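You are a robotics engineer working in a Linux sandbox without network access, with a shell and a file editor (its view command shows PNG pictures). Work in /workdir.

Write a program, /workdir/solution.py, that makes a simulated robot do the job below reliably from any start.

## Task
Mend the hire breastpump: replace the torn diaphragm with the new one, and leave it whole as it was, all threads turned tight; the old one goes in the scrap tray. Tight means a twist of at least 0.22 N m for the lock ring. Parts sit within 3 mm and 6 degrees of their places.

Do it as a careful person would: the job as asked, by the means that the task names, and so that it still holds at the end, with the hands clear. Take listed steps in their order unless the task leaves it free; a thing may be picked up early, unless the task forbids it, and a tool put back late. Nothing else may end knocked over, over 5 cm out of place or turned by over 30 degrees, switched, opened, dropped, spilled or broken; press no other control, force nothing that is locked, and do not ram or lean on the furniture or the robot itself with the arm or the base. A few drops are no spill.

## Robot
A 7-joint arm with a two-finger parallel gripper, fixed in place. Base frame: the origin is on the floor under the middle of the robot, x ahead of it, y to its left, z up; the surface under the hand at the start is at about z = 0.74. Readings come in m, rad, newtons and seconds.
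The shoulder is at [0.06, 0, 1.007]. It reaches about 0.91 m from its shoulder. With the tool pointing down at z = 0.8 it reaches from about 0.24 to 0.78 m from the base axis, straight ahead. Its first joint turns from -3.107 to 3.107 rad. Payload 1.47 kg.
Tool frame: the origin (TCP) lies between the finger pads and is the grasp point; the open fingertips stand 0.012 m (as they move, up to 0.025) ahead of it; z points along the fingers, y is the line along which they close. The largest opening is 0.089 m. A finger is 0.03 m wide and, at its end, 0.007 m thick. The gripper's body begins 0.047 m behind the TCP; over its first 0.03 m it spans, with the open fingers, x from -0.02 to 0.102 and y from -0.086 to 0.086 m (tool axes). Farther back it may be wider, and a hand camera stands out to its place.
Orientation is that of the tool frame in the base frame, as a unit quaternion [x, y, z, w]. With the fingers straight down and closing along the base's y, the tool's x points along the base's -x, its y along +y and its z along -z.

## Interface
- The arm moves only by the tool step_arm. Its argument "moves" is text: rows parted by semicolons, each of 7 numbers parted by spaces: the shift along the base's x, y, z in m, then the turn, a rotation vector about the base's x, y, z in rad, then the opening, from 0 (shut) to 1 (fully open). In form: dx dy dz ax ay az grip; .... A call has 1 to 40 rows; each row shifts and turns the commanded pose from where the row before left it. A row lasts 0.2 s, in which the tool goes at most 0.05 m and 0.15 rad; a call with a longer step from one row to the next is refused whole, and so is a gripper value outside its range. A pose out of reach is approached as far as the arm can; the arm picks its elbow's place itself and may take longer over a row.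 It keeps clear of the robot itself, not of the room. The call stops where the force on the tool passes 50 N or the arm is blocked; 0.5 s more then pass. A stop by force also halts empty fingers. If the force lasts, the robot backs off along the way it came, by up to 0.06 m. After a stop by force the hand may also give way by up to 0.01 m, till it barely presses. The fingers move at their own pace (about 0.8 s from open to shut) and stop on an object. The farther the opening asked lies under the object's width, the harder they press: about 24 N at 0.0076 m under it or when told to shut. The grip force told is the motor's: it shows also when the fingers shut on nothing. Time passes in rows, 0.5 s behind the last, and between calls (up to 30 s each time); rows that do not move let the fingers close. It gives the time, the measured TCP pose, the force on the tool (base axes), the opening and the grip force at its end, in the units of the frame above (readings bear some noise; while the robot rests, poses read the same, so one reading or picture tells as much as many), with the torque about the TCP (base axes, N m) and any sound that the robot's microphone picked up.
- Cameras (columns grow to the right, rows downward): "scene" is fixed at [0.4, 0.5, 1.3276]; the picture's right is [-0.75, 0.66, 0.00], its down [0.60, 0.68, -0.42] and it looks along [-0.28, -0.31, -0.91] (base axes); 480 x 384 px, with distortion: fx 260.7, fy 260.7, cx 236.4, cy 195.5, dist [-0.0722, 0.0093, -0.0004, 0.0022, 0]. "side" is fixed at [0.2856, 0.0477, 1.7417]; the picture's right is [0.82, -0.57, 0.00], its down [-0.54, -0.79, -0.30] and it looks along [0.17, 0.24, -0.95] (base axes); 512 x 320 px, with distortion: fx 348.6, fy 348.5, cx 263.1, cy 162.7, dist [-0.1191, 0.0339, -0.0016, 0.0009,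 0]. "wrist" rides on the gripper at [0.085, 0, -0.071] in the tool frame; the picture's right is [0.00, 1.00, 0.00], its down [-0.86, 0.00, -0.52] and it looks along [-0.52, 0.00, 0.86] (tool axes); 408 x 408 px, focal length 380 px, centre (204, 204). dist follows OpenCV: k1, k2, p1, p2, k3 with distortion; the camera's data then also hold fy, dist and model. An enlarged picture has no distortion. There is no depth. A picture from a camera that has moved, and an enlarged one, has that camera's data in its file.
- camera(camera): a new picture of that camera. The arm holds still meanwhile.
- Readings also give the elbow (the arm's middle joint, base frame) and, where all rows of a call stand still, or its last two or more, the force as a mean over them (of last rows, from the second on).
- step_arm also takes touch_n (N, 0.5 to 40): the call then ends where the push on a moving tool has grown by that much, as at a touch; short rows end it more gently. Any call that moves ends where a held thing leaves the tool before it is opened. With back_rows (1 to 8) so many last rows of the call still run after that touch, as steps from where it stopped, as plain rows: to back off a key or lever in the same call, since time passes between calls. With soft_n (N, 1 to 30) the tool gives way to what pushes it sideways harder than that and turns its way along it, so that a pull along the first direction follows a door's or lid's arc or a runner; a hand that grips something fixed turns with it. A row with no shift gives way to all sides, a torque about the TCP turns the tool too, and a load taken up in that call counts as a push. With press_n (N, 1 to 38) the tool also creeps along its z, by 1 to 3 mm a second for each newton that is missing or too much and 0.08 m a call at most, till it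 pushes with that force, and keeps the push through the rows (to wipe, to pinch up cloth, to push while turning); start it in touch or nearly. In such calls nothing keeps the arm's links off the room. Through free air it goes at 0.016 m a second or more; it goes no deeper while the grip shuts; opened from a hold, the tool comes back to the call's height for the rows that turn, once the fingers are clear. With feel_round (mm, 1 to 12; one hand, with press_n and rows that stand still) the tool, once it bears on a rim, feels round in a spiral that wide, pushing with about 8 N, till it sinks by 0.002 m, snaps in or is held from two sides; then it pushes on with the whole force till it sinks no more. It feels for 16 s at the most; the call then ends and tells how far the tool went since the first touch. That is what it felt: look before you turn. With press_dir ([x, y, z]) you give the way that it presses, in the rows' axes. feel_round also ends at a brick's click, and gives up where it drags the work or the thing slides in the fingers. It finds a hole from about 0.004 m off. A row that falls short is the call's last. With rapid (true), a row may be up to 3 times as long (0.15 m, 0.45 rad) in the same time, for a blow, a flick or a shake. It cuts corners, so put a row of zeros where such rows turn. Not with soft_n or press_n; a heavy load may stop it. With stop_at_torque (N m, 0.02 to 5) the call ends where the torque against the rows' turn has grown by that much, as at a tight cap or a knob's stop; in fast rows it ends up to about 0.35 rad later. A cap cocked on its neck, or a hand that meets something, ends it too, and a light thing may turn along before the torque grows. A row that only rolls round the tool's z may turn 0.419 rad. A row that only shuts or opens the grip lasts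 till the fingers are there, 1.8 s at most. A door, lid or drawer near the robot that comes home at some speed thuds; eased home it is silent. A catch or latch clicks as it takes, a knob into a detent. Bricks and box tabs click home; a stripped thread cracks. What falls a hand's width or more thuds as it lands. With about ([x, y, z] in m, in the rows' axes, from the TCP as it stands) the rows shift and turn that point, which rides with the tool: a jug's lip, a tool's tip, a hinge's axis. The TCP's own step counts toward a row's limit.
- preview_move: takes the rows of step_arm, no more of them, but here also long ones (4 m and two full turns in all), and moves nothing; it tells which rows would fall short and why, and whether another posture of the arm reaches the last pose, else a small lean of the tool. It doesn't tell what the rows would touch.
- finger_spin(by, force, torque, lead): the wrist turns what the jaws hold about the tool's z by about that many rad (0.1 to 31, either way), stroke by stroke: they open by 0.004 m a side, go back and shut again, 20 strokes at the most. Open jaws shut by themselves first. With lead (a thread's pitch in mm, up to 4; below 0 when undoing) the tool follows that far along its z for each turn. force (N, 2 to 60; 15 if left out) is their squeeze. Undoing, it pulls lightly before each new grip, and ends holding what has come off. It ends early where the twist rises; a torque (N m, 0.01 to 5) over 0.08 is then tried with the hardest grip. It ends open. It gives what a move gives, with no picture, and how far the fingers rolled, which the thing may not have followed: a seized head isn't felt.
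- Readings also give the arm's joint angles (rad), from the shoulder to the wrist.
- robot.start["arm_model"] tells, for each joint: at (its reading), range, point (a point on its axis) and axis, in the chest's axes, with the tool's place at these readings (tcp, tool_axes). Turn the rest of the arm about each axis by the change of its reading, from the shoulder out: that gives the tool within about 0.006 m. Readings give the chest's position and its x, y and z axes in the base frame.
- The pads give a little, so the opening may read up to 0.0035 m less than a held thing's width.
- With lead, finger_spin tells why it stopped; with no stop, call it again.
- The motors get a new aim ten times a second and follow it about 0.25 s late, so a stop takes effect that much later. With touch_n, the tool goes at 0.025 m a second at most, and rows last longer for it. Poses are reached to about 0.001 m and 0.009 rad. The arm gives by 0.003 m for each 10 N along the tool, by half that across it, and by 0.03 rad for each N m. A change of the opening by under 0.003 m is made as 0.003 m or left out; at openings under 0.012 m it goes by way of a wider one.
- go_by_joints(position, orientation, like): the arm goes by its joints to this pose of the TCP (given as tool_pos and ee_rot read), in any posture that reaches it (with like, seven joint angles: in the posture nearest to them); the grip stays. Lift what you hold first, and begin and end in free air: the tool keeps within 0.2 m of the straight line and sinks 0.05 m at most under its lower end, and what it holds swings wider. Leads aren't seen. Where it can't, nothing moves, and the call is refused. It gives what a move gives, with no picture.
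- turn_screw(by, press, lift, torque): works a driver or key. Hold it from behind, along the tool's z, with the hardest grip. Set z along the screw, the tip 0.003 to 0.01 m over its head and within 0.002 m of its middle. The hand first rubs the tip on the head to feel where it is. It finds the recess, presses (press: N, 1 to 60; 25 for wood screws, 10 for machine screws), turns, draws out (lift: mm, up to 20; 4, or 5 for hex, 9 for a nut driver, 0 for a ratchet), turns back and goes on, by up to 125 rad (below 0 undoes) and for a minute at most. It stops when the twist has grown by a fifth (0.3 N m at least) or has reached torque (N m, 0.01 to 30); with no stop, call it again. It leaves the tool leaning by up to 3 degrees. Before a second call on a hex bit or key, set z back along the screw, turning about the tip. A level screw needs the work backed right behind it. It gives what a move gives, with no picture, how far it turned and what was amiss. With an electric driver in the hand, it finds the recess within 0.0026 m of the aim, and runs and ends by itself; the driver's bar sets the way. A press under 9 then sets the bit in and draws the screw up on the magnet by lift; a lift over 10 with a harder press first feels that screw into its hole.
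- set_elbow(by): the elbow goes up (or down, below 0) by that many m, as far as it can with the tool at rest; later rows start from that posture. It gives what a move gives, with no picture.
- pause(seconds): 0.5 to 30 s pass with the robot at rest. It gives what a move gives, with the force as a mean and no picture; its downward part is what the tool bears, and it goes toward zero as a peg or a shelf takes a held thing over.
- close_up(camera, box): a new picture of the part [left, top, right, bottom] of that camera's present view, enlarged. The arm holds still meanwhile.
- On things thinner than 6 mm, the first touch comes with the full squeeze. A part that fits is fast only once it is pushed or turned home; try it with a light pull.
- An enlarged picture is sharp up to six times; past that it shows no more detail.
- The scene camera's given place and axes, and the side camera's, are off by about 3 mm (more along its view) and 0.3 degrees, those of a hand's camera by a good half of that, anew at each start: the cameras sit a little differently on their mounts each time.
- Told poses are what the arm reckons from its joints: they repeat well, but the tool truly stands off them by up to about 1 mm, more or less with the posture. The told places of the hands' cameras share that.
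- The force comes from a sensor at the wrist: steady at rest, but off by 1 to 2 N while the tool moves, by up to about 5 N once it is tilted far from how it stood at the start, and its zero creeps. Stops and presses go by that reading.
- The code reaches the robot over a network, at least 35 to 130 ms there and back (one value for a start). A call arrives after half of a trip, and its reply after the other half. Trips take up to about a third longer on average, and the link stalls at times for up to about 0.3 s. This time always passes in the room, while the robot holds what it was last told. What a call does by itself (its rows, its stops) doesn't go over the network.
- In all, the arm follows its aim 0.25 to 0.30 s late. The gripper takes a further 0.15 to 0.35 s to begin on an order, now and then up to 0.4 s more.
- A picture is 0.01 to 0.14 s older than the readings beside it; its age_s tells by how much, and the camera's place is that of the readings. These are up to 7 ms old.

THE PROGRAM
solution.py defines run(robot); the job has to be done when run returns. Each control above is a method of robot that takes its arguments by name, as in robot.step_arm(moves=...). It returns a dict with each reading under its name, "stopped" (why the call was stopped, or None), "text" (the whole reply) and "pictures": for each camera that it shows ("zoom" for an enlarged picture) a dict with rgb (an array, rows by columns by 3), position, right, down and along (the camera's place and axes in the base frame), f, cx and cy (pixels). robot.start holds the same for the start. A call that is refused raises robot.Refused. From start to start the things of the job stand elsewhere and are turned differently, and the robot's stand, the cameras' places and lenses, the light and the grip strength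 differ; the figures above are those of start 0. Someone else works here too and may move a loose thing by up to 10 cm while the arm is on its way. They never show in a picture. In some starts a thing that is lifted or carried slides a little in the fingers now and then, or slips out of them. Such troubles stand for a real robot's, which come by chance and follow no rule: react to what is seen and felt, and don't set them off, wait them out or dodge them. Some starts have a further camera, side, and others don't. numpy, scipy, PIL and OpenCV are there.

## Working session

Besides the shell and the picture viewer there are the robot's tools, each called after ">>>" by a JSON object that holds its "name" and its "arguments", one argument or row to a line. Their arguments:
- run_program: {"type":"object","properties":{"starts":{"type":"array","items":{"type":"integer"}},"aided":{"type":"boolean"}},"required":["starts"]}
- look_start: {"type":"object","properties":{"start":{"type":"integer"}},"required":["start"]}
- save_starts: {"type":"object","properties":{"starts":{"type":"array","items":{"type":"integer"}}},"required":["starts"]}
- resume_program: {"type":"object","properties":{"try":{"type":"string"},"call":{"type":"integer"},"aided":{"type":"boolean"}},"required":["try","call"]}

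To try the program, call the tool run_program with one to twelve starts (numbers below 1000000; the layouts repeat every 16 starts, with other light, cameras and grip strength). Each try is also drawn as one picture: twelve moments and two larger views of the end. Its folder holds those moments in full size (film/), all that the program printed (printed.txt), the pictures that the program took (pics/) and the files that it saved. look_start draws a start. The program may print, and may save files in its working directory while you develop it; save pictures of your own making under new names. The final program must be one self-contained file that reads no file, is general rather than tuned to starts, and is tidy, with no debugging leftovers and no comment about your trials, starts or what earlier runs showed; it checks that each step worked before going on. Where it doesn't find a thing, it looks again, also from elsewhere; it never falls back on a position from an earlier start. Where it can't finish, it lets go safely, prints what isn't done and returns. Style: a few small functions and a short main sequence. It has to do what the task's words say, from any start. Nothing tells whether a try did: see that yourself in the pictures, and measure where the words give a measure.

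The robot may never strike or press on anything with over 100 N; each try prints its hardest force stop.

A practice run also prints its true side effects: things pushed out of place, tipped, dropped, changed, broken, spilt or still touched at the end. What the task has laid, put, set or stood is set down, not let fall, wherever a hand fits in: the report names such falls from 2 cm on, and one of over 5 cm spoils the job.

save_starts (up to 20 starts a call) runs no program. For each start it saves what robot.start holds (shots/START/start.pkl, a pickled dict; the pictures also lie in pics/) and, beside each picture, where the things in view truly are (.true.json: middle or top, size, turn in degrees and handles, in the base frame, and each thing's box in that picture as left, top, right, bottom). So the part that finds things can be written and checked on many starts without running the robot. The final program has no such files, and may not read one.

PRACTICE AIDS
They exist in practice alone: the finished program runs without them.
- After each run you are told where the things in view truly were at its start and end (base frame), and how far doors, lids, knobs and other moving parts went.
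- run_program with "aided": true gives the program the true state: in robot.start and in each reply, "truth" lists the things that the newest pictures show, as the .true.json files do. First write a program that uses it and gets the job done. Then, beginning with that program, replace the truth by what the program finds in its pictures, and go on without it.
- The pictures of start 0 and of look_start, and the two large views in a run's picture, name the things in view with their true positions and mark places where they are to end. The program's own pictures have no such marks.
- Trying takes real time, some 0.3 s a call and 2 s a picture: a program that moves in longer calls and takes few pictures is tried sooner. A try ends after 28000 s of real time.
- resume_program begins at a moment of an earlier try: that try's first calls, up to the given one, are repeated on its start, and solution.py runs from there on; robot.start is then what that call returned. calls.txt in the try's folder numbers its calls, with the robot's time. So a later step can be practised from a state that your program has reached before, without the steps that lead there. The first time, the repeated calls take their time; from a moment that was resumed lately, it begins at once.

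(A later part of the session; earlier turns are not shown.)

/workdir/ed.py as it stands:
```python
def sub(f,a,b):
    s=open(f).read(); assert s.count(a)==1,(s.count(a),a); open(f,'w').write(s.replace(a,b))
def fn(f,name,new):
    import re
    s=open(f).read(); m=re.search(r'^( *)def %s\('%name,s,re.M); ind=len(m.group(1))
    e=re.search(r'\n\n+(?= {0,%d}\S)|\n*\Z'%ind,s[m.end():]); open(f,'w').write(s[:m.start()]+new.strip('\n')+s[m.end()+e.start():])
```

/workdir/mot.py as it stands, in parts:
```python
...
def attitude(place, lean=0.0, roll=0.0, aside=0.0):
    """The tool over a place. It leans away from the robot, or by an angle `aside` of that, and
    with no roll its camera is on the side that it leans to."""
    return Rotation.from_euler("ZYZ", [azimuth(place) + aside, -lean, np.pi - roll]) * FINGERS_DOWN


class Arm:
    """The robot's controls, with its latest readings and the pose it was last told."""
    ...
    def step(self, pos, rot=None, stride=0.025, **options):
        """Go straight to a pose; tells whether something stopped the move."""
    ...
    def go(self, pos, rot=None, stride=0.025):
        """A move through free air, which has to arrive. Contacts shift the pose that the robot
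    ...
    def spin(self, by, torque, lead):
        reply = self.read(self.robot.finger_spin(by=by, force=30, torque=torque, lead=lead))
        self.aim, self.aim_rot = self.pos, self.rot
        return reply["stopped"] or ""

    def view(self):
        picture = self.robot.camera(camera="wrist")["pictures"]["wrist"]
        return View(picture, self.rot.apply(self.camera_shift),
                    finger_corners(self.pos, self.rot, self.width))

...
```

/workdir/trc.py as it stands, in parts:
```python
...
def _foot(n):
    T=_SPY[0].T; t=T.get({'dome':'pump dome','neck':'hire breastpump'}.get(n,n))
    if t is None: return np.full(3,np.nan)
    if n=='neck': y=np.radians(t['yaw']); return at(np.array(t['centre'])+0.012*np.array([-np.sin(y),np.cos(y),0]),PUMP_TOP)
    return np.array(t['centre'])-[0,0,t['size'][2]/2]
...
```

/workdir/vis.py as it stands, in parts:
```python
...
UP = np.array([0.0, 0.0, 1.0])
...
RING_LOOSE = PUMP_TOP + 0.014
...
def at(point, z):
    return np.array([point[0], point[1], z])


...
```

>>> {"name": "run_program", "arguments": {
  "starts": [108,109,110,111,112,113,114,115,116,117,118,119],
  "aided": true
}}

```text
start 108: the program ran to its end; ended at 427 s after 195 calls; force stops 0; side effects: none; picture: runs/056_start108/film.png
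truly, at the start (base frame, m): hire breastpump middle [0.551, 0.359, 0.782], turned -9.0 degrees; new diaphragm middle [0.431, 0.517, 0.754], turned 98.0 degrees; pump dome middle [0.553, 0.371, 0.843], turned -9.0 degrees; lock ring middle [0.553, 0.371, 0.824], turned -9.0 degrees; torn diaphragm middle [0.553, 0.371, 0.827], turned -9.0 degrees; scrap top [0.82, 0.24, 0.744], turned -45.0 degrees
truly, at the end (base frame, m): hire breastpump middle [0.551, 0.359, 0.782], turned -9.0 degrees; new diaphragm middle [0.552, 0.37, 0.827], turned 47.0 degrees; pump dome middle [0.553, 0.371, 0.843], turned -32.0 degrees; lock ring middle [0.553, 0.371, 0.824], turned -16.0 degrees; torn diaphragm middle [0.822, 0.241, 0.758], turned -98.0 degrees; scrap top [0.821, 0.24, 0.744], turned -45.0 degrees; leaflet middle [0.737, 0.572, 0.873], turned -49.0 degrees; scrap tray middle [0.821, 0.24, 0.754], turned -45.0 degrees
The pump is mended.

start 109: the program ran to its end; ended at 346 s after 198 calls; force stops 0; side effects: none; picture: runs/056_start109/film.png
truly, at the start (base frame, m): hire breastpump middle [0.448, 0.42, 0.782], turned -26.0 degrees; new diaphragm middle [0.318, 0.564, 0.754], turned -171.0 degrees; pump dome middle [0.454, 0.43, 0.843], turned -26.0 degrees; lock ring middle [0.454, 0.43, 0.824], turned -26.0 degrees; torn diaphragm middle [0.454, 0.43, 0.827], turned -26.0 degrees; scrap top [0.714, 0.276, 0.744], turned -45.0 degrees
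truly, at the end (base frame, m): hire breastpump middle [0.447, 0.419, 0.782], turned -25.0 degrees; new diaphragm middle [0.452, 0.429, 0.828], turned 154.0 degrees; pump dome middle [0.681, 0.399, 0.756], turned 175.0 degrees; lock ring middle [0.416, 0.637, 0.748], turned 49.0 degrees; torn diaphragm middle [0.714, 0.275, 0.758], turned -57.0 degrees; scrap top [0.714, 0.276, 0.744], turned -45.0 degrees
Stopped: the lock ring is nowhere to be seen. Not done: screw the lock ring tight

start 110: the program ran to its end; ended at 524 s after 318 calls; force stops 0; side effects: none; picture: runs/056_start110/film.png
truly, at the start (base frame, m): hire breastpump middle [0.543, 0.245, 0.782], turned -2.0 degrees; new diaphragm middle [0.414, 0.471, 0.754], turned 132.0 degrees; pump dome middle [0.543, 0.257, 0.843], turned -2.0 degrees; lock ring middle [0.543, 0.257, 0.824], turned -2.0 degrees; torn diaphragm middle [0.543, 0.257, 0.827], turned -2.0 degrees; scrap top [0.82, 0.17, 0.744], turned -45.0 degrees
truly, at the end (base frame, m): hire breastpump middle [0.543, 0.245, 0.782], turned -2.0 degrees; new diaphragm middle [0.543, 0.256, 0.828], turned 104.0 degrees; pump dome middle [0.675, 0.112, 0.761], turned -93.0 degrees; lock ring middle [0.357, 0.346, 0.748], turned 175.0 degrees; torn diaphragm middle [0.822, 0.169, 0.758], turned -18.0 degrees; scrap top [0.82, 0.17, 0.744], turned -45.0 degrees; test stopper middle [-0.332, -0.714, 0.875], turned 45.0 degrees
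Stopped: the dome is nowhere to be seen. Not done: put the dome back, screw the lock ring tight

start 111: the program ran to its end; ended at 395 s after 184 calls; force stops 0; side effects: none; picture: runs/056_start111/film.png
truly, at the start (base frame, m): hire breastpump middle [0.44, 0.285, 0.782], turned -54.0 degrees; new diaphragm middle [0.304, 0.493, 0.754], turned 69.0 degrees; pump dome middle [0.45, 0.292, 0.843], turned -54.0 degrees; lock ring middle [0.45, 0.292, 0.824], turned -54.0 degrees; torn diaphragm middle [0.45, 0.292, 0.827], turned -54.0 degrees; scrap top [0.785, 0.205, 0.744], turned -45.0 degrees
truly, at the end (base frame, m): hire breastpump middle [0.44, 0.285, 0.782], turned -54.0 degrees; new diaphragm middle [0.45, 0.293, 0.827], turned 62.0 degrees; pump dome middle [0.451, 0.292, 0.843], turned -58.0 degrees; lock ring middle [0.45, 0.292, 0.824], turned 118.0 degrees; torn diaphragm middle [0.785, 0.204, 0.758], turned -78.0 degrees; scrap top [0.785, 0.205, 0.744], turned -45.0 degrees; leaflet middle [0.729, 0.542, 0.873], turned -54.0 degrees; scrap tray middle [0.785, 0.205, 0.754], turned -45.0 degrees
The pump is mended.

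start 112: the program ran to its end; ended at 400 s after 180 calls; force stops 0; side effects: none; picture: runs/056_start112/film.png
truly, at the start (base frame, m): hire breastpump middle [0.267, 0.35, 0.782], turned -74.0 degrees; new diaphragm middle [0.32, 0.581, 0.754], turned -122.0 degrees; pump dome middle [0.279, 0.353, 0.843], turned -74.0 degrees; lock ring middle [0.279, 0.353, 0.824], turned -74.0 degrees; torn diaphragm middle [0.279, 0.353, 0.827], turned -74.0 degrees; scrap top [0.46, 0.206, 0.744], turned 72.0 degrees
truly, at the end (base frame, m): hire breastpump middle [0.267, 0.35, 0.782], turned -74.0 degrees; new diaphragm middle [0.279, 0.353, 0.827], turned -106.0 degrees; pump dome middle [0.279, 0.353, 0.843], turned -69.0 degrees; lock ring middle [0.278, 0.353, 0.824], turned -75.0 degrees; torn diaphragm middle [0.459, 0.206, 0.758], turned -113.0 degrees; scrap top [0.46, 0.207, 0.744], turned 72.0 degrees; scrap tray middle [0.46, 0.207, 0.754], turned 72.0 degrees; leaflet middle [0.635, 0.463, 0.873], turned -25.0 degrees
The pump is mended.

start 113: the program ran to its end; ended at 464 s after 193 calls; force stops 0; side effects: none; picture: runs/056_start113/film.png
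truly, at the start (base frame, m): hire breastpump middle [0.337, 0.351, 0.782], turned -80.0 degrees; new diaphragm middle [0.138, 0.738, 0.754], turned -32.0 degrees; pump dome middle [0.348, 0.353, 0.843], turned -80.0 degrees; lock ring middle [0.348, 0.353, 0.824], turned -80.0 degrees; torn diaphragm middle [0.348, 0.353, 0.827], turned -80.0 degrees; scrap top [0.608, 0.24, 0.744], turned -45.0 degrees
truly, at the end (base frame, m): hire breastpump middle [0.337, 0.35, 0.782], turned -80.0 degrees; new diaphragm middle [0.349, 0.352, 0.827], turned -141.0 degrees; pump dome middle [0.349, 0.352, 0.843], turned 173.0 degrees; lock ring middle [0.348, 0.352, 0.824], turned 121.0 degrees; torn diaphragm middle [0.608, 0.241, 0.758], turned -107.0 degrees; scrap top [0.608, 0.24, 0.744], turned -45.0 degrees; leaflet middle [0.639, 0.507, 0.873], turned -44.0 degrees; scrap tray middle [0.608, 0.24, 0.754], turned -45.0 degrees
The pump is mended.

start 114: the program ran to its end; ended at 429 s after 188 calls; force stops 0; side effects: none; picture: runs/056_start114/film.png
truly, at the start (base frame, m): hire breastpump middle [0.438, 0.241, 0.782], turned -17.0 degrees; new diaphragm middle [0.186, 0.479, 0.754], turned -67.0 degrees; pump dome middle [0.442, 0.252, 0.843], turned -17.0 degrees; lock ring middle [0.442, 0.253, 0.824], turned -17.0 degrees; torn diaphragm middle [0.442, 0.252, 0.827], turned -17.0 degrees; scrap top [0.714, 0.205, 0.744], turned -45.0 degrees
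truly, at the end (base frame, m): hire breastpump middle [0.437, 0.241, 0.782], turned -17.0 degrees; new diaphragm middle [0.44, 0.252, 0.827], turned -179.0 degrees; pump dome middle [0.441, 0.252, 0.843], turned -31.0 degrees; lock ring middle [0.44, 0.252, 0.824], turned -47.0 degrees; torn diaphragm middle [0.712, 0.204, 0.758], turned -33.0 degrees; scrap top [0.715, 0.205, 0.744], turned -45.0 degrees; scrap tray middle [0.715, 0.205, 0.754], turned -45.0 degrees; leaflet middle [0.677, 0.529, 0.873], turned -47.0 degrees
The pump is mended.

start 115: the program ran to its end; ended at 386 s after 181 calls; force stops 0; side effects: none; picture: runs/056_start115/film.png
truly, at the start (base frame, m): hire breastpump middle [0.345, 0.097, 0.782], turned -80.0 degrees; new diaphragm middle [0.532, 0.05, 0.754], turned -98.0 degrees; pump dome middle [0.357, 0.099, 0.843], turned -80.0 degrees; lock ring middle [0.357, 0.099, 0.824], turned -80.0 degrees; torn diaphragm middle [0.357, 0.099, 0.827], turned -80.0 degrees; scrap top [0.55, -0.31, 0.744], turned -90.0 degrees; leaflet middle [0.687, -0.005, 0.873], turned -89.0 degrees; scrap tray middle [0.55, -0.31, 0.754], turned -90.0 degrees
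truly, at the end (base frame, m): hire breastpump middle [0.345, 0.097, 0.782], turned -79.0 degrees; new diaphragm middle [0.356, 0.099, 0.827], turned 53.0 degrees; pump dome middle [0.357, 0.098, 0.843], turned -80.0 degrees; lock ring middle [0.357, 0.099, 0.824], turned 87.0 degrees; torn diaphragm middle [0.55, -0.311, 0.758], turned -138.0 degrees; scrap top [0.55, -0.31, 0.744], turned -90.0 degrees; leaflet middle [0.687, -0.005, 0.873], turned -89.0 degrees
The pump is mended.

start 116: the program ran to its end; ended at 396 s after 181 calls; force stops 0; side effects: none; picture: runs/056_start116/film.png
truly, at the start (base frame, m): hire breastpump middle [0.451, 0.474, 0.782], turned -43.0 degrees; new diaphragm middle [0.334, 0.605, 0.754], turned 147.0 degrees; pump dome middle [0.459, 0.482, 0.843], turned -43.0 degrees; lock ring middle [0.459, 0.482, 0.824], turned -43.0 degrees; torn diaphragm middle [0.459, 0.482, 0.827], turned -43.0 degrees; scrap top [0.75, 0.311, 0.744], turned -45.0 degrees
truly, at the end (base frame, m): hire breastpump middle [0.451, 0.474, 0.782], turned -43.0 degrees; new diaphragm middle [0.459, 0.483, 0.827], turned 90.0 degrees; pump dome middle [0.459, 0.483, 0.843], turned -73.0 degrees; lock ring middle [0.46, 0.482, 0.824], turned -36.0 degrees; torn diaphragm middle [0.749, 0.31, 0.758], turned -78.0 degrees; scrap top [0.751, 0.312, 0.744], turned -45.0 degrees; leaflet middle [0.755, 0.605, 0.873], turned -33.0 degrees; scrap tray middle [0.751, 0.312, 0.754], turned -45.0 degrees
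The pump is mended.

start 117: the program ran to its end; ended at 436 s after 203 calls; force stops 0; side effects: none; picture: runs/056_start117/film.png
truly, at the start (base frame, m): hire breastpump middle [0.505, 0.099, 0.782], turned -134.0 degrees; new diaphragm middle [0.819, 0.355, 0.754], turned 142.0 degrees; pump dome middle [0.514, 0.09, 0.843], turned -134.0 degrees; lock ring middle [0.514, 0.09, 0.824], turned -134.0 degrees; torn diaphragm middle [0.514, 0.09, 0.827], turned -134.0 degrees; scrap top [0.65, -0.26, 0.744], turned -90.0 degrees; scrap tray middle [0.65, -0.26, 0.754], turned -90.0 degrees
truly, at the end (base frame, m): hire breastpump middle [0.505, 0.101, 0.782], turned -134.0 degrees; new diaphragm middle [0.513, 0.093, 0.827], turned -163.0 degrees; pump dome middle [0.512, 0.092, 0.843], turned -112.0 degrees; lock ring middle [0.513, 0.092, 0.824], turned -144.0 degrees; torn diaphragm middle [0.65, -0.259, 0.758], turned -169.0 degrees; scrap top [0.65, -0.26, 0.744], turned -90.0 degrees; leaflet middle [0.874, -0.033, 0.873], turned -80.0 degrees
The pump is mended.

start 118: the program ran to its end; ended at 388 s after 180 calls; force stops 0; side effects: none; picture: runs/056_start118/film.png
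truly, at the start (base frame, m): hire breastpump middle [0.412, 0.397, 0.782], turned -19.0 degrees; new diaphragm middle [0.287, 0.692, 0.754], turned -91.0 degrees; pump dome middle [0.416, 0.409, 0.843], turned -19.0 degrees; lock ring middle [0.416, 0.409, 0.824], turned -19.0 degrees; torn diaphragm middle [0.416, 0.409, 0.827], turned -19.0 degrees; scrap top [0.679, 0.311, 0.744], turned -45.0 degrees; scrap tray middle [0.679, 0.311, 0.754], turned -45.0 degrees
truly, at the end (base frame, m): hire breastpump middle [0.412, 0.397, 0.782], turned -19.0 degrees; new diaphragm middle [0.417, 0.409, 0.827], turned -114.0 degrees; pump dome middle [0.416, 0.409, 0.843], turned -18.0 degrees; lock ring middle [0.416, 0.409, 0.824], turned -27.0 degrees; torn diaphragm middle [0.679, 0.311, 0.758], turned -43.0 degrees; scrap top [0.679, 0.311, 0.744], turned -45.0 degrees; leaflet middle [0.657, 0.633, 0.873], turned -55.0 degrees; scrap tray middle [0.679, 0.311, 0.754], turned -45.0 degrees
The pump is mended.

start 119: the program ran to its end; ended at 409 s after 187 calls; force stops 0; side effects: none; picture: runs/056_start119/film.png
truly, at the start (base frame, m): hire breastpump middle [0.44, 0.005, 0.782], turned -33.0 degrees; new diaphragm middle [0.729, 0.263, 0.754], turned -160.0 degrees; pump dome middle [0.446, 0.015, 0.843], turned -33.0 degrees; lock ring middle [0.446, 0.015, 0.824], turned -33.0 degrees; torn diaphragm middle [0.446, 0.015, 0.827], turned -33.0 degrees; scrap top [0.55, -0.36, 0.744], turned -90.0 degrees; scrap tray middle [0.55, -0.36, 0.754], turned -90.0 degrees; leaflet middle [0.769, -0.142, 0.873], turned -102.0 degrees
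truly, at the end (base frame, m): hire breastpump middle [0.439, 0.005, 0.782], turned -34.0 degrees; new diaphragm middle [0.446, 0.015, 0.827], turned -179.0 degrees; pump dome middle [0.445, 0.015, 0.843], turned -33.0 degrees; lock ring middle [0.446, 0.015, 0.824], turned -66.0 degrees; torn diaphragm middle [0.548, -0.36, 0.758], turned -77.0 degrees; scrap top [0.55, -0.36, 0.744], turned -90.0 degrees; leaflet middle [0.769, -0.142, 0.873], turned -102.0 degrees
The pump is mended.
```

```bash
cd /workdir; ./sm '056*'; ./lg 056_start109 'set_down dome new' 24; echo;  ./lg 056_start110 'set_down dome new' 12
```

```text
056_start108 j3=0.8 ^ ^ NONE ^ ^ ^ ^ Gr t Gd peel . . t Gt t Gn t feel Gd t Gr notouch Gr
056_start109 j3=0.8 ^ ^ ^ Gr t Gd peel . . t Gt t Gn t Gd t Gr notouch NONE ^ ^ ^ ^ ^ ^ ^ ^ ^ ^ ^ ^ ^ ^ ^ REFUSED#190 ^ ^ let_go
056_start110 j3=0.9 ^ ^ ^ Gr t Gd peel . . t Gt t Gn t feel Gd DROP#136 ^ NONE ^ Gd NONE ^ NONE ^ NONE NONE ^ NONE ^ NONE ^ NONE ^ ^ NONE NONE ^ ^ NONE ^ ^ NONE NONE ^ NONE NONE ^ ^ ^ ^ ^ ^ ^ ^ NONE NONE ^ ^ ^ NONE NONE ^ ^ ^ ^ NONE NONE ^ ^ ^ ^ ^ REFUSED#295 REFUSED#298 ^ NONE ^ ^ ^ NONE let_go
056_start111 j3=2.1 ^ ^ ^ ^ Gr t Gd peel . . t Gt ^ t Gn t Gd t Gr notouch Gr
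056_start112 j3=1.1 ^ ^ ^ Gr t Gd peel . . t Gt t Gn t feel Gd t Gr notouch Gr
056_start113 j3=1.0 ^ ^ ^ ^ Gr t Gd peel . . t Gt t Gn t feel Gd t Gr notouch Gr
056_start114 j3=1.1 ^ ^ ^ ^ Gr t Gd peel . . t Gt t Gn t Gd t Gr t feel Gr
056_start115 j3=1.6 ^ ^ ^ Gr t Gd peel . . t Gt t Gn ^ t feel Gd t Gr notouch Gr
056_start116 j3=0.8 ^ ^ ^ Gr t Gd peel . . t Gt t Gn t Gd t Gr notouch Gr
056_start117 j3=2.3 ^ ^ ^ ^ ^ Gr t Gd peel . . t Gt t Gn t Gd ^ t Gd t Gr notouch Gr
056_start118 j3=0.7 ^ ^ ^ Gr t Gd peel . . t Gt t Gn t Gd t Gr notouch Gr
056_start119 j3=0.5 ^ ^ ^ ^ Gr t Gd peel . . t Gt t Gn t Gd NONE ^ t Gr notouch Gr
## set_down dome new d
131  t253 [.4534,.2191,.9079] F[-.1,-.4,-.3] w.0392/22 j[ .2  .3 -. ]
  pump dome [.454,.219,.895] tilt0 yaw-48 rel[ .5  .4 12.9]
132  t256 [.4334,.408,.9084] F[.3,-.6,.0] w.0392/21 j[.4 .4 .1]
  pump dome [.434,.408,.896] tilt1 yaw-30 rel[ .3  .4 12.4]
    > spot new d .96 err[-.2 -.6 -.5] tilt0
134  t257 [.4527,.4301,.8982] F[.3,-.1,.2] w.0392/22 j[.5 .4 .1]
  pump dome [.453,.43,.885] tilt0 yaw-29 rel[ .1  .3 13.2]
135 {'touch_n': 4} t261 [.4526,.4303,.8563] F[.3,-.1,.2] w.0392/22 j[.5 .4 .2] STOP:stopped in row 19: touch
  pump dome [.453,.431,.843] tilt0 yaw-29 rel[ .8 -.2 13.3]
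136  t262 [.4526,.4302,.8563] F[.2,-.3,-.2] w.0604/0 j[.5 .4 .2]
137  t264 [.4527,.4302,.9009] F[.3,-.4,-.2] w.0604/0 j[.5 .4 .1]
138  t265 [.4326,.4078,.9222] F[.2,-.5,.3] w.0604/0 j[.4 .4 .1]
    > spot dome .52 err[-.2 -1.  -.5] tilt0
## grasp lock ring
140  t266 [.4325,.408,.9219] F[.2,-.3,.1] w.0844/0 j[.4 .4 .1]
141  t269 [.2222,.4089,.9084] F[-.1,-.4,-.3] w.0844/0 j[.6 .6 .4]
142  t270 [.222,.4091,.8351] F[.1,-.5,.0] w.0844/0 j[.6 .6 .5]
    > spot lock ring .94 err[-.7  .   .5] tilt0
144  t271 [.2438,.4305,.8075] F[.5,.0,.1] w.0844/0 j[.6 .6 .6]
145 pause{'seconds': .7} t273 [.2438,.4298,.8072] F[.3,-.2,.1] w.0844/0 j[.6 .6 .6]
    > spot lock ring .96 err[-.7 -.1  .5] tilt0
147  t274 [.2431,.4297,.7876] F[.3,-.5,-.1] w.0844/0 j[.6 .5 .6]
148 {'touch_n': 4} t276 [.2435,.4302,.763] F[.2,-.3,.2] w.0844/0 j[.7 .5 .6]

## set_down dome new d
135  t256 [.6344,.0662,.9073] F[.0,-.1,-.3] w.0395/27 j[-.2  .4  .1]
  pump dome [.633,.065,.894] tilt0 yaw-25 rel[-1.5  1.1 13.3]
136  t258 [.5927,.1281,.9077] F[-.2,-.1,-.4] w.0315/0 j[-.2  .5  .1] STOP:stopped in row 4: the held thing left the tool; the commanded pose is now the measured one ['hea
  pump dome [.675,.112,.761] tilt107 yaw-93
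137  t259 [.5928,.1278,.9077] F[-.1,-.2,-.2] w.0887/0 j[-.2  .5  .1]
138  t261 [.5926,.1279,1.0796] F[.1,.3,-.1] w.0887/0 j[-.1  .5  .1]
139 go_by_joints t263 [.5534,.1187,1.0804] F[-.2,.2,-.4] w.0887/0 j[-.3  .5 -.2]
141  t266 [.6078,.2079,.9084] F[-.4,.1,-.1] w.0887/0 j[-.1  .6  1. ]
142  t267 [.6075,.2081,.8343] F[-.3,-.2,-.2] w.0887/0 j[-.1  .6  1.1]
    > spot dome NONE
145  t274 [.6076,.2075,.9085] F[-.4,-.1,-.4] w.0887/0 j[-.1  .6  1. ]
```

```bash
cd /workdir; sed -n '/set_down lock ring dome/,$p' runs/056_start109/log.txt | head -24 | cut -c1-220; echo; sed -n '/set_down lock ring dome/,$p' runs/055_start101/log.txt | sed -n '11,17p' | cut -c1-220; grep -h -B1 'new diaphragm \[' runs/056_start109/log.txt | tail -8 | cut -c1-150;  grep -h -B1 'new diaphragm \[' runs/055_start101/log.txt | tail -16 | head -8| cut -c1-150
```

```text
## set_down lock ring dome
150 step_arm t281 [0.2434, 0.4296, 0.9089] F[0.3, -0.3, -0.6] w0.0584/22 j[0.6 0.6 0.4]
        lock ring [0.244, 0.43, 0.898] tilt0 yaw145 rel[ 0.7  0.1 10.9]
151 step_arm t284 [0.433, 0.4087, 0.9217] F[0.1, -0.4, 0.2] w0.0584/22 j[0.4 0.5 0.1]
        lock ring [0.433, 0.409, 0.912] tilt0 yaw149 rel[ 0.2 -0.2  9.7]
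152 camera{'camera': 'wrist'} 
    > spot dome 0.54 err[-0.5 -0.9 -0.5] tilt0
153 camera{'camera': 'wrist'} 
    > spot_held lock ring 0.75 err[-0.4 -0.6  0.5] tilt2
154 step_arm t285 [0.4534, 0.431, 0.8822] F[-0.2, -0.7, 0.4] w0.0584/22 j[0.5 0.4 0.2]
        lock ring [0.454, 0.432, 0.872] tilt2 yaw149 rel[ 0.8 -0.2 10.2]
155 step_arm{'touch_n': 4} t289 [0.4529, 0.4305, 0.8436] F[0.2, -0.9, -0.1] w0.0584/21 j[0.5 0.4 0.2]
        lock ring [0.453, 0.431, 0.833] tilt2 yaw149 rel[ 0.1 -0.3 10.6]
156 step_arm t291 [0.4529, 0.4305, 0.8437] F[0.0, -0.4, -0.1] w0.0800/0 j[0.5 0.4 0.2]
        hire breastpump [0.447, 0.419, 0.782] tilt0 yaw-25
        new diaphragm [0.452, 0.429, 0.828] tilt0 yaw154 rel[-2.2  0.3 15.6]
        pump dome [0.594, 0.395, 0.772] tilt67 yaw21
        lock ring [0.475, 0.586, 0.767] tilt43 yaw5
157 step_arm t292 [0.4527, 0.4305, 0.8887] F[0.2, -0.3, -0.3] w0.0800/0 j[0.5 0.4 0.1]
        pump dome [0.681, 0.399, 0.756] tilt147 yaw175
        lock ring [0.416, 0.637, 0.748] tilt180 yaw49
158 step_arm t293 [0.4327, 0.4079, 0.9161] F[0.0, -0.4, -0.1] w0.0800/0 j[0.4 0.5 0.1]
159 camera{'camera': 'wrist'} 
    > spot lock ring NONE

        lock ring [0.515, 0.089, 0.872] tilt0 yaw-135 rel[ 0.5  0.1 14.7]
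160 step_arm{'touch_n': 4} t314 [0.5147, 0.089, 0.8497] F[0.4, -0.3, -0.2] w0.0588/23 j[0.2 0.  0. ]
        lock ring [0.515, 0.089, 0.835] tilt0 yaw-135 rel[ 0.3  0.1 14.7]
161 step_arm t316 [0.5146, 0.089, 0.8497] F[0.1, -0.6, -0.2] w0.0801/0 j[0.2 0.  0. ]
        pump dome [0.524, 0.089, 0.844] tilt2 yaw-131 rel[9.2 1.8 5.7]
        lock ring [0.522, 0.089, 0.831] tilt15 yaw-111 rel[ 7.2  1.5 18.7]
162 step_arm t317 [0.5139, 0.0889, 0.8945] F[0.0, -0.6, -0.6] w0.0801/0 j[ 0.2  0.  -0. ]
--
115 step_arm t229 [0.4529, 0.4313, 0.8948] F[0.0, -0.4, 0.2] w0.0120/19 j[0.5 0.4 0.1]
        new diaphragm [0.453, 0.431, 0.869] tilt0 yaw148 rel[-0.3  0.3 25.8]
116 step_arm{'touch_n': 4} t233 [0.4535, 0.4308, 0.8528] F[0.4, -0.2, 0.6] w0.0120/19 j[0.5 0.4 0.2] STOP:stopped in row 19: the force on the tool cha
        new diaphragm [0.453, 0.431, 0.828] tilt0 yaw148 rel[-0.3 -0.5 24.8]
--
        hire breastpump [0.447, 0.419, 0.782] tilt0 yaw-25
        new diaphragm [0.452, 0.429, 0.828] tilt0 yaw154 rel[-2.2  0.3 15.6]
116 step_arm t246 [0.5006, 0.016, 0.8671] F[0.6, 0.3, -0.8] w0.0123/24 j[-1.6  1.4 -1.6]
        new diaphragm [0.501, 0.02, 0.837] tilt1 yaw-163 rel[-15.3  -0.2  26.3]
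--
118 step_arm t248 [0.5132, 0.0855, 0.8998] F[0.8, 0.3, -1.0] w0.0123/25 j[-1.5  1.6 -1.5]
        new diaphragm [0.514, 0.089, 0.87] tilt1 yaw-163 rel[-15.5   0.3  25.7]
119 step_arm{'touch_n': 4} t252 [0.5132, 0.0857, 0.8574] F[0.4, -0.1, -0.4] w0.0123/25 j[-1.4  1.4 -1.5] STOP:stopped in row 19: the force on the tool
        new diaphragm [0.514, 0.09, 0.828] tilt0 yaw-163 rel[-14.6   0.1  25.9]
--
```

```bash
cd /workdir && for r in runs/02[23]*; do echo "== $r"; n=$(grep -n '## set_down lock ring' $r/log.txt | tail -1 | cut -d: -f1); [ -n "$n" ] && sed -n "$n,\$p" $r/log.txt | grep -v 'camera{' | grep -A7 -m1 touch_n | sed -e 's/step_arm//' -e 's/the force on the tool changed by as much/touch/' -e 's/, /,/g' -e 's/ j\[[^]]*\]//' -e 's/^        /  /' | cut -c1-200; done
```

```text
== runs/022_start12
184 {'touch_n': 4} t327 [0.5503,0.3706,0.8448] F[-2.9,-1.1,1.6] w0.0595/21 STOP:stopped in row 18: touch as was asked; the commanded pose now lies on the r
  new diaphragm [0.552,0.372,0.828] tilt0 yaw79 rel[ 2.3 -0.1 16.8]
  pump dome [0.552,0.372,0.844] tilt0 yaw-11 rel[ 2.2 -0.1  0.8]
  lock ring [0.553,0.371,0.83] tilt0 yaw-13 rel[ 2.4  1.3 14.8]
185  t328 [0.5517,0.3703,0.8448] F[0.0,0.3,0.2] w0.0797/0
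186  t330 [0.5524,0.3699,0.8905] F[-0.2,0.2,-0.1] w0.0797/0
187  t331 [0.5499,0.3705,0.8892] F[0.1,0.0,0.1] w0.0797/0
188  t332 [0.5285,0.3528,0.9163] F[-0.1,-0.1,0.3] w0.0797/0
== runs/022_start3
36 {'touch_n': 4} t103 [0.358,0.3088,0.7617] F[-0.4,0.1,1.2] w0.0587/26 STOP:stopped in row 19: touch as was asked; the commanded pose now lies on the r
  lock ring [0.358,0.309,0.75] tilt1 yaw125 rel[ 0.1 -0.2 11.7]
37  t104 [0.358,0.3087,0.7617] F[-0.2,0.1,0.4] w0.0800/0
  lock ring [0.357,0.309,0.748] tilt0 yaw125 rel[-0.5 -1.  13.7]
38  t106 [0.3577,0.3087,0.807] F[-0.2,0.1,0.3] w0.0800/0
39  t107 [0.337,0.2883,0.8349] F[-0.1,0.4,0.7] w0.0800/0
    > spot lock ring 0.95 err[ 1.1 -1.1  0.5] tilt0
## grasp dome
== runs/022_start4
147 {'touch_n': 4} t283 [0.4596,0.4835,0.8447] F[-0.1,0.5,-1.0] w0.0593/22 STOP:stopped in row 18: touch as was asked; the commanded pose now lies on the r
  lock ring [0.459,0.483,0.831] tilt0 yaw-46 rel[-0.8 -0.2 13.7]
148  t285 [0.4585,0.484,0.845] F[0.1,0.2,-0.1] w0.0796/0
149  t286 [0.4581,0.4837,0.8899] F[0.1,-0.2,-0.3] w0.0796/0
150  t288 [0.4388,0.4593,0.917] F[-0.1,0.1,-0.3] w0.0796/0
    > spot lock ring 0.90 err[0.1 0.6 0.5] tilt0
## tighten 
152  t289 [0.4595,0.4839,0.8888] F[0.2,0.0,-0.1] w0.0796/0
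== runs/022_start5
== runs/023_start0
151 {'touch_n': 4} t291 [0.2771,0.3516,0.8481] F[0.5,0.8,0.1] w0.0595/20 STOP:stopped in row 17: touch as was asked; the commanded pose now lies on the r
  lock ring [0.277,0.353,0.834] tilt1 yaw-77 rel[ 1.1 -0.8 14.1]
152 {'press_n': 8,'feel_round': 3} t299 [0.2779,0.3514,0.844] F[0.0,0.8,0.2] w0.0595/19 STOP:stopped in row 1: it sank and bears again,or is held from two sides; the commanded pose is now the measured
  lock ring [0.278,0.353,0.83] tilt0 yaw-79 rel[ 1.3 -0.7 14. ]
153  t300 [0.2779,0.3513,0.844] F[0.2,0.3,-0.3] w0.0799/0
154  t302 [0.2775,0.3511,0.8891] F[0.1,0.8,0.2] w0.0799/0
155  t303 [0.2611,0.3257,0.917] F[0.3,0.6,-0.3] w0.0799/0
    > spot lock ring 0.90 err[-0.5 -0.8  0.5] tilt0
== runs/023_start1
148 {'touch_n': 4} t274 [0.349,0.3544,0.8479] F[0.1,0.6,0.0] w0.0596/28 STOP:stopped in row 17: touch as was asked; the commanded pose now lies on the r
  lock ring [0.349,0.354,0.834] tilt1 yaw-79 rel[-0.4  0.4 13.9]
149 {'press_n': 8,'feel_round': 3} t281 [0.3496,0.354,0.8441] F[0.4,0.4,0.5] w0.0588/26 STOP:stopped in row 1: it sank and bears again,or is held from two sides; the commanded pose is now the measured
  lock ring [0.348,0.353,0.83] tilt0 yaw-75 rel[-2.  -0.5 14.1]
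150  t282 [0.3496,0.3539,0.8441] F[0.1,0.3,0.1] w0.0800/0
151  t284 [0.3491,0.3542,0.8888] F[0.1,0.8,-0.5] w0.0800/0
152  t285 [0.3299,0.3308,0.9164] F[0.4,0.3,0.4] w0.0800/0
    > spot lock ring 0.88 err[0.8 0.9 0.5] tilt0
== runs/023_start3
36 {'touch_n': 4} t102 [0.3574,0.3092,0.7617] F[-0.1,0.3,0.5] w0.0583/26 STOP:stopped in row 16: touch as was asked; the commanded pose now lies on the r
  lock ring [0.357,0.309,0.755] tilt1 yaw125 rel[-0.5 -0.1  6.7]
37  t105 [0.3575,0.3087,0.9091] F[-0.4,0.0,0.1] w0.0583/26
  lock ring [0.357,0.309,0.902] tilt1 yaw125 rel[-0.2 -0.6  7.1]
38  t106 [0.3358,0.2871,0.8347] F[0.0,0.2,0.2] w0.0583/26
  lock ring [0.336,0.287,0.828] tilt1 yaw125 rel[-0.   0.2  6.7]
    > spot_held lock ring 0.72 err[ 0.1 -0.8  0.2] tilt0
## lower 
== runs/023_start5
167 {'touch_n': 4} t348 [0.5139,0.0891,0.8481] F[-0.9,0.1,1.2] w0.0588/23 STOP:stopped in row 19: touch as was asked; the commanded pose now lies on the r
  lock ring [0.515,0.089,0.834] tilt0 yaw-135 rel[ 1.1  0.3 14.1]
168 {'press_n': 8,'feel_round': 3} t349 [0.5115,0.0901,0.844] F[-2.7,0.2,-1.1] w0.0588/23 STOP:stopped in row 1: the force on the tool passed its limit at 50 N (the readings are from after the stop); 
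  lock ring [0.514,0.091,0.83] tilt0 yaw-137 rel[ 2.8 -0.3 14. ]
169  t351 [0.5124,0.0903,0.8459] F[-0.2,0.0,0.9] w0.0804/0 ['stops so far: 1,the hardest at 50 N']
170  t352 [0.5118,0.0905,0.8904] F[-0.3,0.4,1.0] w0.0804/0 ['stops so far: 1,the hardest at 50 N']
171  t353 [0.4844,0.0831,0.9173] F[0.1,0.1,0.6] w0.0800/0 ['stops so far: 1,the hardest at 50 N']
    > spot lock ring 0.90 err[-0.9 -1.3  0.5] tilt0
== runs/023_start7
196 {'touch_n': 4} t372 [0.4366,0.0136,0.8591] F[0.5,-0.1,0.5] w0.0587/28 STOP:stopped in row 14: touch as was asked; the commanded pose now lies on the r
  lock ring [0.438,0.014,0.844] tilt1 yaw-32 rel[ 1.3 -0.4 15.1]
197 {'press_n': 8,'feel_round': 3} t378 [0.436,0.0108,0.8491] F[0.3,-0.2,1.0] w0.0587/28 STOP:stopped in row 1: it sank and bears again,or is held from two sides; the commanded pose is now the measure
  new diaphragm [0.437,0.014,0.827] tilt0 yaw173 rel[ 1.5 -2.6 22.2]
  pump dome [0.436,0.012,0.843] tilt0 yaw-33 rel[ 0.1 -1.   6.1]
  lock ring [0.437,0.012,0.834] tilt1 yaw-32 rel[ 1.3 -0.8 15.1]
198 {'press_n': 8,'feel_round': 3} t385 [0.4357,0.0141,0.8445] F[0.4,-0.2,0.9] w0.0587/28 STOP:stopped in row 1: it sank and bears again,or is held from two sides; the commanded pose is now the measur
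  new diaphragm [0.436,0.014,0.828] tilt0 yaw172 rel[ 0.7  0.5 16.5]
== runs/023_start8
157 {'touch_n': 4} t294 [0.4874,0.2138,0.8468] F[2.9,2.3,-0.4] w0.0596/28 STOP:stopped in row 19: the force on the tool passed its limit at 50 N (the readings are from after the stop); the  ['stops so
  new diaphragm [0.486,0.213,0.828] tilt0 yaw-27 rel[-1.9 -0.2 18.8]
  pump dome [0.486,0.213,0.844] tilt0 yaw-51 rel[-1.7  0.   2.8]
  lock ring [0.485,0.213,0.832] tilt0 yaw-62 rel[-2.8 -0.6 14.7]
158  t295 [0.4862,0.2132,0.8465] F[0.3,0.1,-0.1] w0.0800/0 ['stops so far: 1,the hardest at 50 N']
  lock ring [0.485,0.213,0.83] tilt0 yaw-61 rel[-1.3 -0.5 16.5]
159  t297 [0.4864,0.2127,0.8917] F[0.6,0.6,0.0] w0.0800/0 ['stops so far: 1,the hardest at 50 N']
160  t298 [0.4559,0.2001,0.9163] F[-0.2,0.5,0.3] w0.0800/0 ['stops so far: 1,the hardest at 50 N']
```

```bash
cd /workdir && cat rpeel.py; cat > xring.py <<'E'

def run(robot):
    arm=Arm(robot); arm.opening=0.051
    T=robot.T; rng=np.random.default_rng(1)
    def st():
        n=_foot('neck'); py=T['hire breastpump']['yaw']
        return ' '.join('%s%s t%d y%d'%(k[0],((_foot(k)-at(n,0.8))*1000).round().astype(int),T[kk]['tilt'],(T[kk]['yaw']-py+180)%360-180) for k,kk in(('lock ring',)*2,('dome','pump dome'),('new diaphragm',)*2))
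    arm.view()
    for i in range(40):
        n=_foot('neck'); rel=arm.rot.inv().apply(_foot('lock ring')-arm.pos)
        rot=attitude(n,roll=rng.uniform(-.5,.5)); pos=at(n,RING_LOOSE)-rot.apply(rel)
        arm.step(pos+0.012*UP,rot,stride=0.005)
        s=arm.step(pos-0.002*UP,stride=0.0025,touch_n=4); o=st()
        if arm.pos[2]-pos[2]>0.0025 and 'limit' not in (s or ''):
            s=arm.step(arm.aim, press_n=8, press_dir=[0, 0, -1], feel_round=4); o+=' feel->%.0f'%((_foot('lock ring')[2]-.8)*1000)
        print(i,o,'SPIKE' if 'limit' in (s or '') else '')
        arm.spin(-3,1.0,-3); arm.step(arm.aim+0.008*UP,stride=0.003)
        if T['lock ring']['tilt']>6 or arm.width<.055 or arm.width>.062: print('end',st()); break
E
./mk xring.py
```

```text
def run(robot):
    bench=Bench(Arm(robot)); arm=bench.arm; arm.opening=DOME.width-0.009; arm.holding=True
    bench.places[DOME]=at(arm.pos,DOME_SEAT)
    try: peel(bench)
    except (Failed,Dropped) as e: print(repr(e))
    print(' | '.join('z%.3f t%d/%d'%(s['T']['torn diaphragm']['centre'][2],s['T']['pump dome']['tilt'],s['T']['torn diaphragm']['tilt']) for s in robot.shots if s['n']))
```

>>> {"name": "resume_program", "arguments": {
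  "try": "056_start109",
  "call": 154,
  "aided": true
}}

```text
start 109: the program ran to its end; ended at 357 s after 10 calls; force stops 0; side effects: none; picture: runs/057_start109/film.png
truly, at the start (base frame, m): hire breastpump middle [0.448, 0.42, 0.782], turned -26.0 degrees; new diaphragm middle [0.318, 0.564, 0.754], turned -171.0 degrees; pump dome middle [0.454, 0.43, 0.843], turned -26.0 degrees; lock ring middle [0.454, 0.43, 0.824], turned -26.0 degrees; torn diaphragm middle [0.454, 0.43, 0.827], turned -26.0 degrees; scrap top [0.714, 0.276, 0.744], turned -45.0 degrees
truly, at the end (base frame, m): hire breastpump middle [0.458, 0.423, 0.782], turned -20.0 degrees; new diaphragm middle [0.463, 0.434, 0.828], turned 116.0 degrees; pump dome middle [0.473, 0.436, 0.844], turned 169.0 degrees; lock ring middle [0.471, 0.435, 0.831], turned -32.0 degrees; torn diaphragm middle [0.714, 0.275, 0.758], turned -57.0 degrees; scrap top [0.714, 0.276, 0.744], turned -45.0 degrees; leaflet middle [0.63, 0.623, 0.873], turned -43.0 degrees; scrap tray middle [0.714, 0.276, 0.754], turned -45.0 degrees
0 l[ 1 -1 21] t0 y174 d[ 0  0 27] t0 y-3 n[ 0  0 13] t0 y174 
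1 l[-1  0 25] t1 y-20 d[-1 -2 27] t0 y-177 n[ 0 -1 12] t0 y140 feel->21 
end l[ 9  1 22] t16 y-12 d[11  2 27] t4 y-171 n[ 1  0 13] t0 y136
```

```bash
cd /workdir && sed -e 's/step_arm//' -e 's/the force on the tool changed by as much.*/touch/' -e 's/, /,/g' -e 's/ j\[[^]]*\]//' -e 's/^        /  /' runs/057_start109/log.txt | cut -c1-260 | tail -32
```

```text
  hire breastpump [0.448,0.42,0.782] tilt0 yaw-26
  new diaphragm [0.453,0.431,0.828] tilt0 yaw148
  pump dome [0.453,0.431,0.844] tilt0 yaw-29 rel[-1.4 -0.3 38.3]
  lock ring [0.454,0.432,0.872] tilt2 yaw149 rel[ 0.9 -0.2 10.3]
  torn diaphragm [0.714,0.275,0.758] tilt0 yaw-57
  leaflet [0.63,0.623,0.873] tilt0 yaw-43
  scrap tray [0.714,0.276,0.754] tilt0 yaw-45
1 camera{'camera': 'wrist'} 
  lock ring [0.453,0.431,0.871] tilt2 yaw149 rel[-0.6 -0.2 11.3]
2  t287 [0.4538,0.4302,0.8534] F[0.0,0.1,0.1] w0.0584/21
  lock ring [0.454,0.43,0.843] tilt0 yaw148 rel[-0.1  0.3 10.4]
3 {'touch_n': 4} t289 [0.4536,0.4301,0.8409] F[0.7,0.1,0.3] w0.0584/21 STOP:stopped in row 6: touch
  lock ring [0.454,0.43,0.83] tilt0 yaw148 rel[ 0.2  0.4 10.9]
4 finger_spin{'by': -3,'force': 30,'torque': 1.0,'lead': -3} t301 [0.4493,0.4271,0.8396] F[0.1,-0.3,0.0] w0.0736/0 ['fingers rolled: -3.002','strokes: 2']
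5  t303 [0.4495,0.4273,0.8484] F[0.4,-0.4,-0.4] w0.0596/18
  lock ring [0.454,0.431,0.834] tilt0 yaw151 rel[-5.8  0.2 14.4]
6  t309 [0.4585,0.4329,0.8568] F[0.5,-0.5,0.0] w0.0596/18
  pump dome [0.453,0.429,0.851] tilt2 yaw158 rel[-6.6  1.6  5.8]
  lock ring [0.453,0.431,0.843] tilt1 yaw-45 rel[-5.8 -0.3 13.8]
7 {'touch_n': 4} t311 [0.4586,0.4329,0.8486] F[0.0,-0.4,0.6] w0.0596/18 STOP:stopped in row 6: touch
  pump dome [0.453,0.429,0.844] tilt0 yaw158 rel[-6.6  1.6  4.6]
  lock ring [0.453,0.431,0.834] tilt1 yaw-45 rel[-5.9 -0.3 14.6]
8 {'press_n': 8,'press_dir': [0,0,-1],'feel_round': 4} t320 [0.4591,0.4334,0.8439] F[0.5,-0.4,0.2] w0.0596/18 STOP:stopped in row 1: it sank and bears again,or is held from two sides; the commanded pose is now the measured o ['the tool went since the first tou
  new diaphragm [0.454,0.432,0.828] tilt0 yaw113 rel[-5.4 -0.5 15.9]
  pump dome [0.453,0.431,0.844] tilt0 yaw157 rel[-6.6  0.  -0.2]
  lock ring [0.454,0.431,0.83] tilt0 yaw-45 rel[-5.7  0.4 13.9]
9 finger_spin{'by': -3,'force': 30,'torque': 1.0,'lead': -3} t356 [0.4098,0.4447,0.8529] F[0.1,-0.3,-0.2] w0.0000/18 STOP:the grip shut on nothing ['fingers rolled: -2.251','strokes: 2']
  hire breastpump [0.458,0.423,0.782] tilt0 yaw-20
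  new diaphragm [0.463,0.434,0.828] tilt0 yaw116
  pump dome [0.473,0.436,0.844] tilt4 yaw169
  lock ring [0.471,0.435,0.831] tilt16 yaw-32
10  t357 [0.4096,0.4442,0.8607] F[0.1,-0.4,-0.1] w0.0512/0
```

```bash
cd /workdir && python3 - <<'E'
from ed import *
sub('xring.py',"arm.spin(-3,1.0,-3); arm.step(arm.aim+0.008*UP,stride=0.003)","s=arm.step(arm.aim+0.011*UP,stride=0.003,touch_n=8)\n        if s: print('   up:',s[17:50],st())")
E
./mk xring.py
```

```text
(no output)
```

>>> {"name": "resume_program", "arguments": {
  "try": "056_start109",
  "call": 154,
  "aided": true
}}

```text
start 109: the program ran to its end; ended at 358 s after 29 calls; force stops 0; side effects: hp ring is still touched; picture: runs/058_start109/film.png
truly, at the start (base frame, m): hire breastpump middle [0.448, 0.42, 0.782], turned -26.0 degrees; new diaphragm middle [0.318, 0.564, 0.754], turned -171.0 degrees; pump dome middle [0.454, 0.43, 0.843], turned -26.0 degrees; lock ring middle [0.454, 0.43, 0.824], turned -26.0 degrees; torn diaphragm middle [0.454, 0.43, 0.827], turned -26.0 degrees; scrap top [0.714, 0.276, 0.744], turned -45.0 degrees
truly, at the end (base frame, m): hire breastpump middle [0.445, 0.417, 0.782], turned -25.0 degrees; new diaphragm middle [0.449, 0.427, 0.828], turned 155.0 degrees; pump dome middle [0.445, 0.431, 0.844], turned -38.0 degrees; lock ring middle [0.445, 0.43, 0.845], turned 139.0 degrees; torn diaphragm middle [0.714, 0.275, 0.758], turned -57.0 degrees; scrap top [0.714, 0.276, 0.744], turned -45.0 degrees; leaflet middle [0.63, 0.623, 0.873], turned -43.0 degrees; scrap tray middle [0.714, 0.276, 0.754], turned -45.0 degrees
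0 l[ 0 -1 21] t0 y174 d[-1  0 27] t0 y-3 n[ 0  0 13] t0 y174 
   up:  the force on the tool changed by l[ 0 -1 21] t0 y174 d[-1  0 27] t0 y-4 n[ 0  0 13] t0 y174
1 l[ 0  0 21] t0 y149 d[-1  1 27] t0 y-4 n[-1  0 13] t0 y174 
   up:  the force on the tool changed by l[ 0  0 21] t0 y149 d[-1  1 27] t0 y-4 n[-1  0 13] t0 y174
2 l[ 2  1 35] t1 y-165 d[ 3  3 27] t0 y-2 n[ 0  1 13] t0 y175 feel->28 
3 l[ 0  0 36] t1 y149 d[-1  3 26] t0 y-4 n[ 0  1 13] t0 y178 feel->21 
   up:  the force on the tool changed by l[ 0  0 21] t0 y150 d[ 0 -1 27] t0 y-8 n[ 0  0 13] t0 y177
4 l[ 2  1 25] t0 y173 d[ 2  1 27] t0 y-7 n[ 0  0 13] t0 y177 feel->21 
   up:  the force on the tool changed by l[ 0  0 22] t0 y172 d[ 0  0 27] t0 y-7 n[ 1  1 13] t0 y177
5 l[ 1  0 21] t0 y166 d[ 0  0 27] t0 y-7 n[ 1  1 13] t0 y177 
   up:  the force on the tool changed by l[ 1  0 21] t0 y166 d[ 0  0 27] t0 y-7 n[ 1  1 13] t0 y177
6 l[ 1  0 21] t0 y143 d[ 0  1 27] t0 y-7 n[ 1  1 13] t0 y177 
   up:  the force on the tool changed by l[ 1  0 21] t0 y143 d[ 0  1 27] t0 y-7 n[ 1  1 13] t0 y177
7 l[ 1  2 34] t1 y166 d[ 2  3 27] t0 y-7 n[ 1  0 13] t0 y177 feel->31 
end l[-5  2 36] t11 y164 d[-5  3 27] t0 y-13 n[-1 -1 13] t0 y-180
```

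```bash
cd /workdir && cat > xring.py <<'E'

def run(robot):
    arm=Arm(robot); arm.opening=0.051
    T=robot.T; rng=np.random.default_rng(1); out=[]
    def st():
        n=_foot('neck'); py=T['hire breastpump']['yaw']
        return ' '.join('%s%s t%d y%d'%(k[0],((_foot(k)-at(n,0.8))*1000).round().astype(int),T[kk]['tilt'],(T[kk]['yaw']-py+180)%360-180) for k,kk in(('lock ring',)*2,('dome','pump dome'),('new diaphragm',)*2))
    arm.view()
    for i in range(60):
        n=_foot('neck'); rel=arm.rot.inv().apply(_foot('lock ring')-arm.pos)
        rot=attitude(n,roll=rng.uniform(-.4,.4)); pos=at(n,RING_LOOSE)-rot.apply(rel)
        arm.go(pos+0.007*UP,rot,stride=0.005)
        s=arm.step(pos-0.002*UP,stride=0.0025,touch_n=4); o=st(); f='.'
        if _foot('lock ring')[2]>0.8235 and 'limit' not in (s or ''):
            s=arm.step(arm.aim, press_n=8, press_dir=[0, 0, -1], feel_round=4); o+=' feel->%.0f'%((_foot('lock ring')[2]-.8)*1000); f='f'
        robot.log.append('@@ %d %s'%(i,o)); out.append(f)
        if 'limit' in (s or ''): print(i,robot.n,o,'SPIKE')
        for k in range(3):
            arm.step(arm.aim+0.001*UP,Rotation.from_rotvec([0,0,.5])*arm.aim_rot)
            s=arm.step(arm.aim+0.006*UP,stride=0.003,touch_n=8)
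            if not s: break
            out.append('u')
        if s or T['lock ring']['tilt']>6 or arm.width<.055 or arm.width>.062: print('end',st()); break
    print(''.join(out))
E
./mk xring.py
```

```text
(no output)
```

>>> {"name": "resume_program", "arguments": {
  "try": "056_start109",
  "call": 154,
  "aided": true
}}

```text
start 109: the program ran to its end; ended at 360 s after 35 calls; force stops 0; side effects: hp new is still touched; hp ring is still touched; picture: runs/059_start109/film.png
truly, at the start (base frame, m): hire breastpump middle [0.448, 0.42, 0.782], turned -26.0 degrees; new diaphragm middle [0.318, 0.564, 0.754], turned -171.0 degrees; pump dome middle [0.454, 0.43, 0.843], turned -26.0 degrees; lock ring middle [0.454, 0.43, 0.824], turned -26.0 degrees; torn diaphragm middle [0.454, 0.43, 0.827], turned -26.0 degrees; scrap top [0.714, 0.276, 0.744], turned -45.0 degrees
truly, at the end (base frame, m): hire breastpump middle [0.449, 0.42, 0.782], turned -26.0 degrees; new diaphragm middle [0.455, 0.432, 0.828], turned 156.0 degrees; pump dome middle [0.448, 0.427, 0.844], turned 5.0 degrees; lock ring middle [0.448, 0.427, 0.839], turned 52.0 degrees; torn diaphragm middle [0.714, 0.275, 0.758], turned -57.0 degrees; scrap top [0.714, 0.276, 0.744], turned -45.0 degrees; leaflet middle [0.63, 0.623, 0.873], turned -43.0 degrees; scrap tray middle [0.714, 0.276, 0.754], turned -45.0 degrees
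end l[-6 -4 30] t11 y78 d[-6 -4 27] t1 y31 n[ 1  1 13] t0 y-178
....f.f
```

>>> {"name": "resume_program", "arguments": {
  "try": "055_start101",
  "call": 159,
  "aided": true
}}

```text
start 101: the program ran to its end; ended at 534 s after 119 calls; force stops 0; side effects: hp ring is still touched; picture: runs/060_start101/film.png
truly, at the start (base frame, m): hire breastpump middle [0.505, 0.099, 0.782], turned -134.0 degrees; new diaphragm middle [0.819, 0.355, 0.754], turned 142.0 degrees; pump dome middle [0.514, 0.09, 0.843], turned -134.0 degrees; lock ring middle [0.514, 0.09, 0.824], turned -134.0 degrees; torn diaphragm middle [0.514, 0.09, 0.827], turned -134.0 degrees; scrap top [0.65, -0.26, 0.744], turned -90.0 degrees; scrap tray middle [0.65, -0.26, 0.754], turned -90.0 degrees
truly, at the end (base frame, m): hire breastpump middle [0.507, 0.099, 0.782], turned -134.0 degrees; new diaphragm middle [0.516, 0.091, 0.828], turned -157.0 degrees; pump dome middle [0.511, 0.085, 0.853], turned -107.0 degrees; lock ring middle [0.512, 0.085, 0.847], turned -62.0 degrees; torn diaphragm middle [0.65, -0.261, 0.758], turned -160.0 degrees; scrap top [0.65, -0.26, 0.744], turned -90.0 degrees; leaflet middle [0.874, -0.033, 0.873], turned -80.0 degrees; scrap tray middle [0.65, -0.26, 0.754], turned -90.0 degrees
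end l[-4 -6 38] t1 y72 d[-5 -6 36] t1 y27 n[ 0  0 13] t0 y-23
f......................fuffuuu
```

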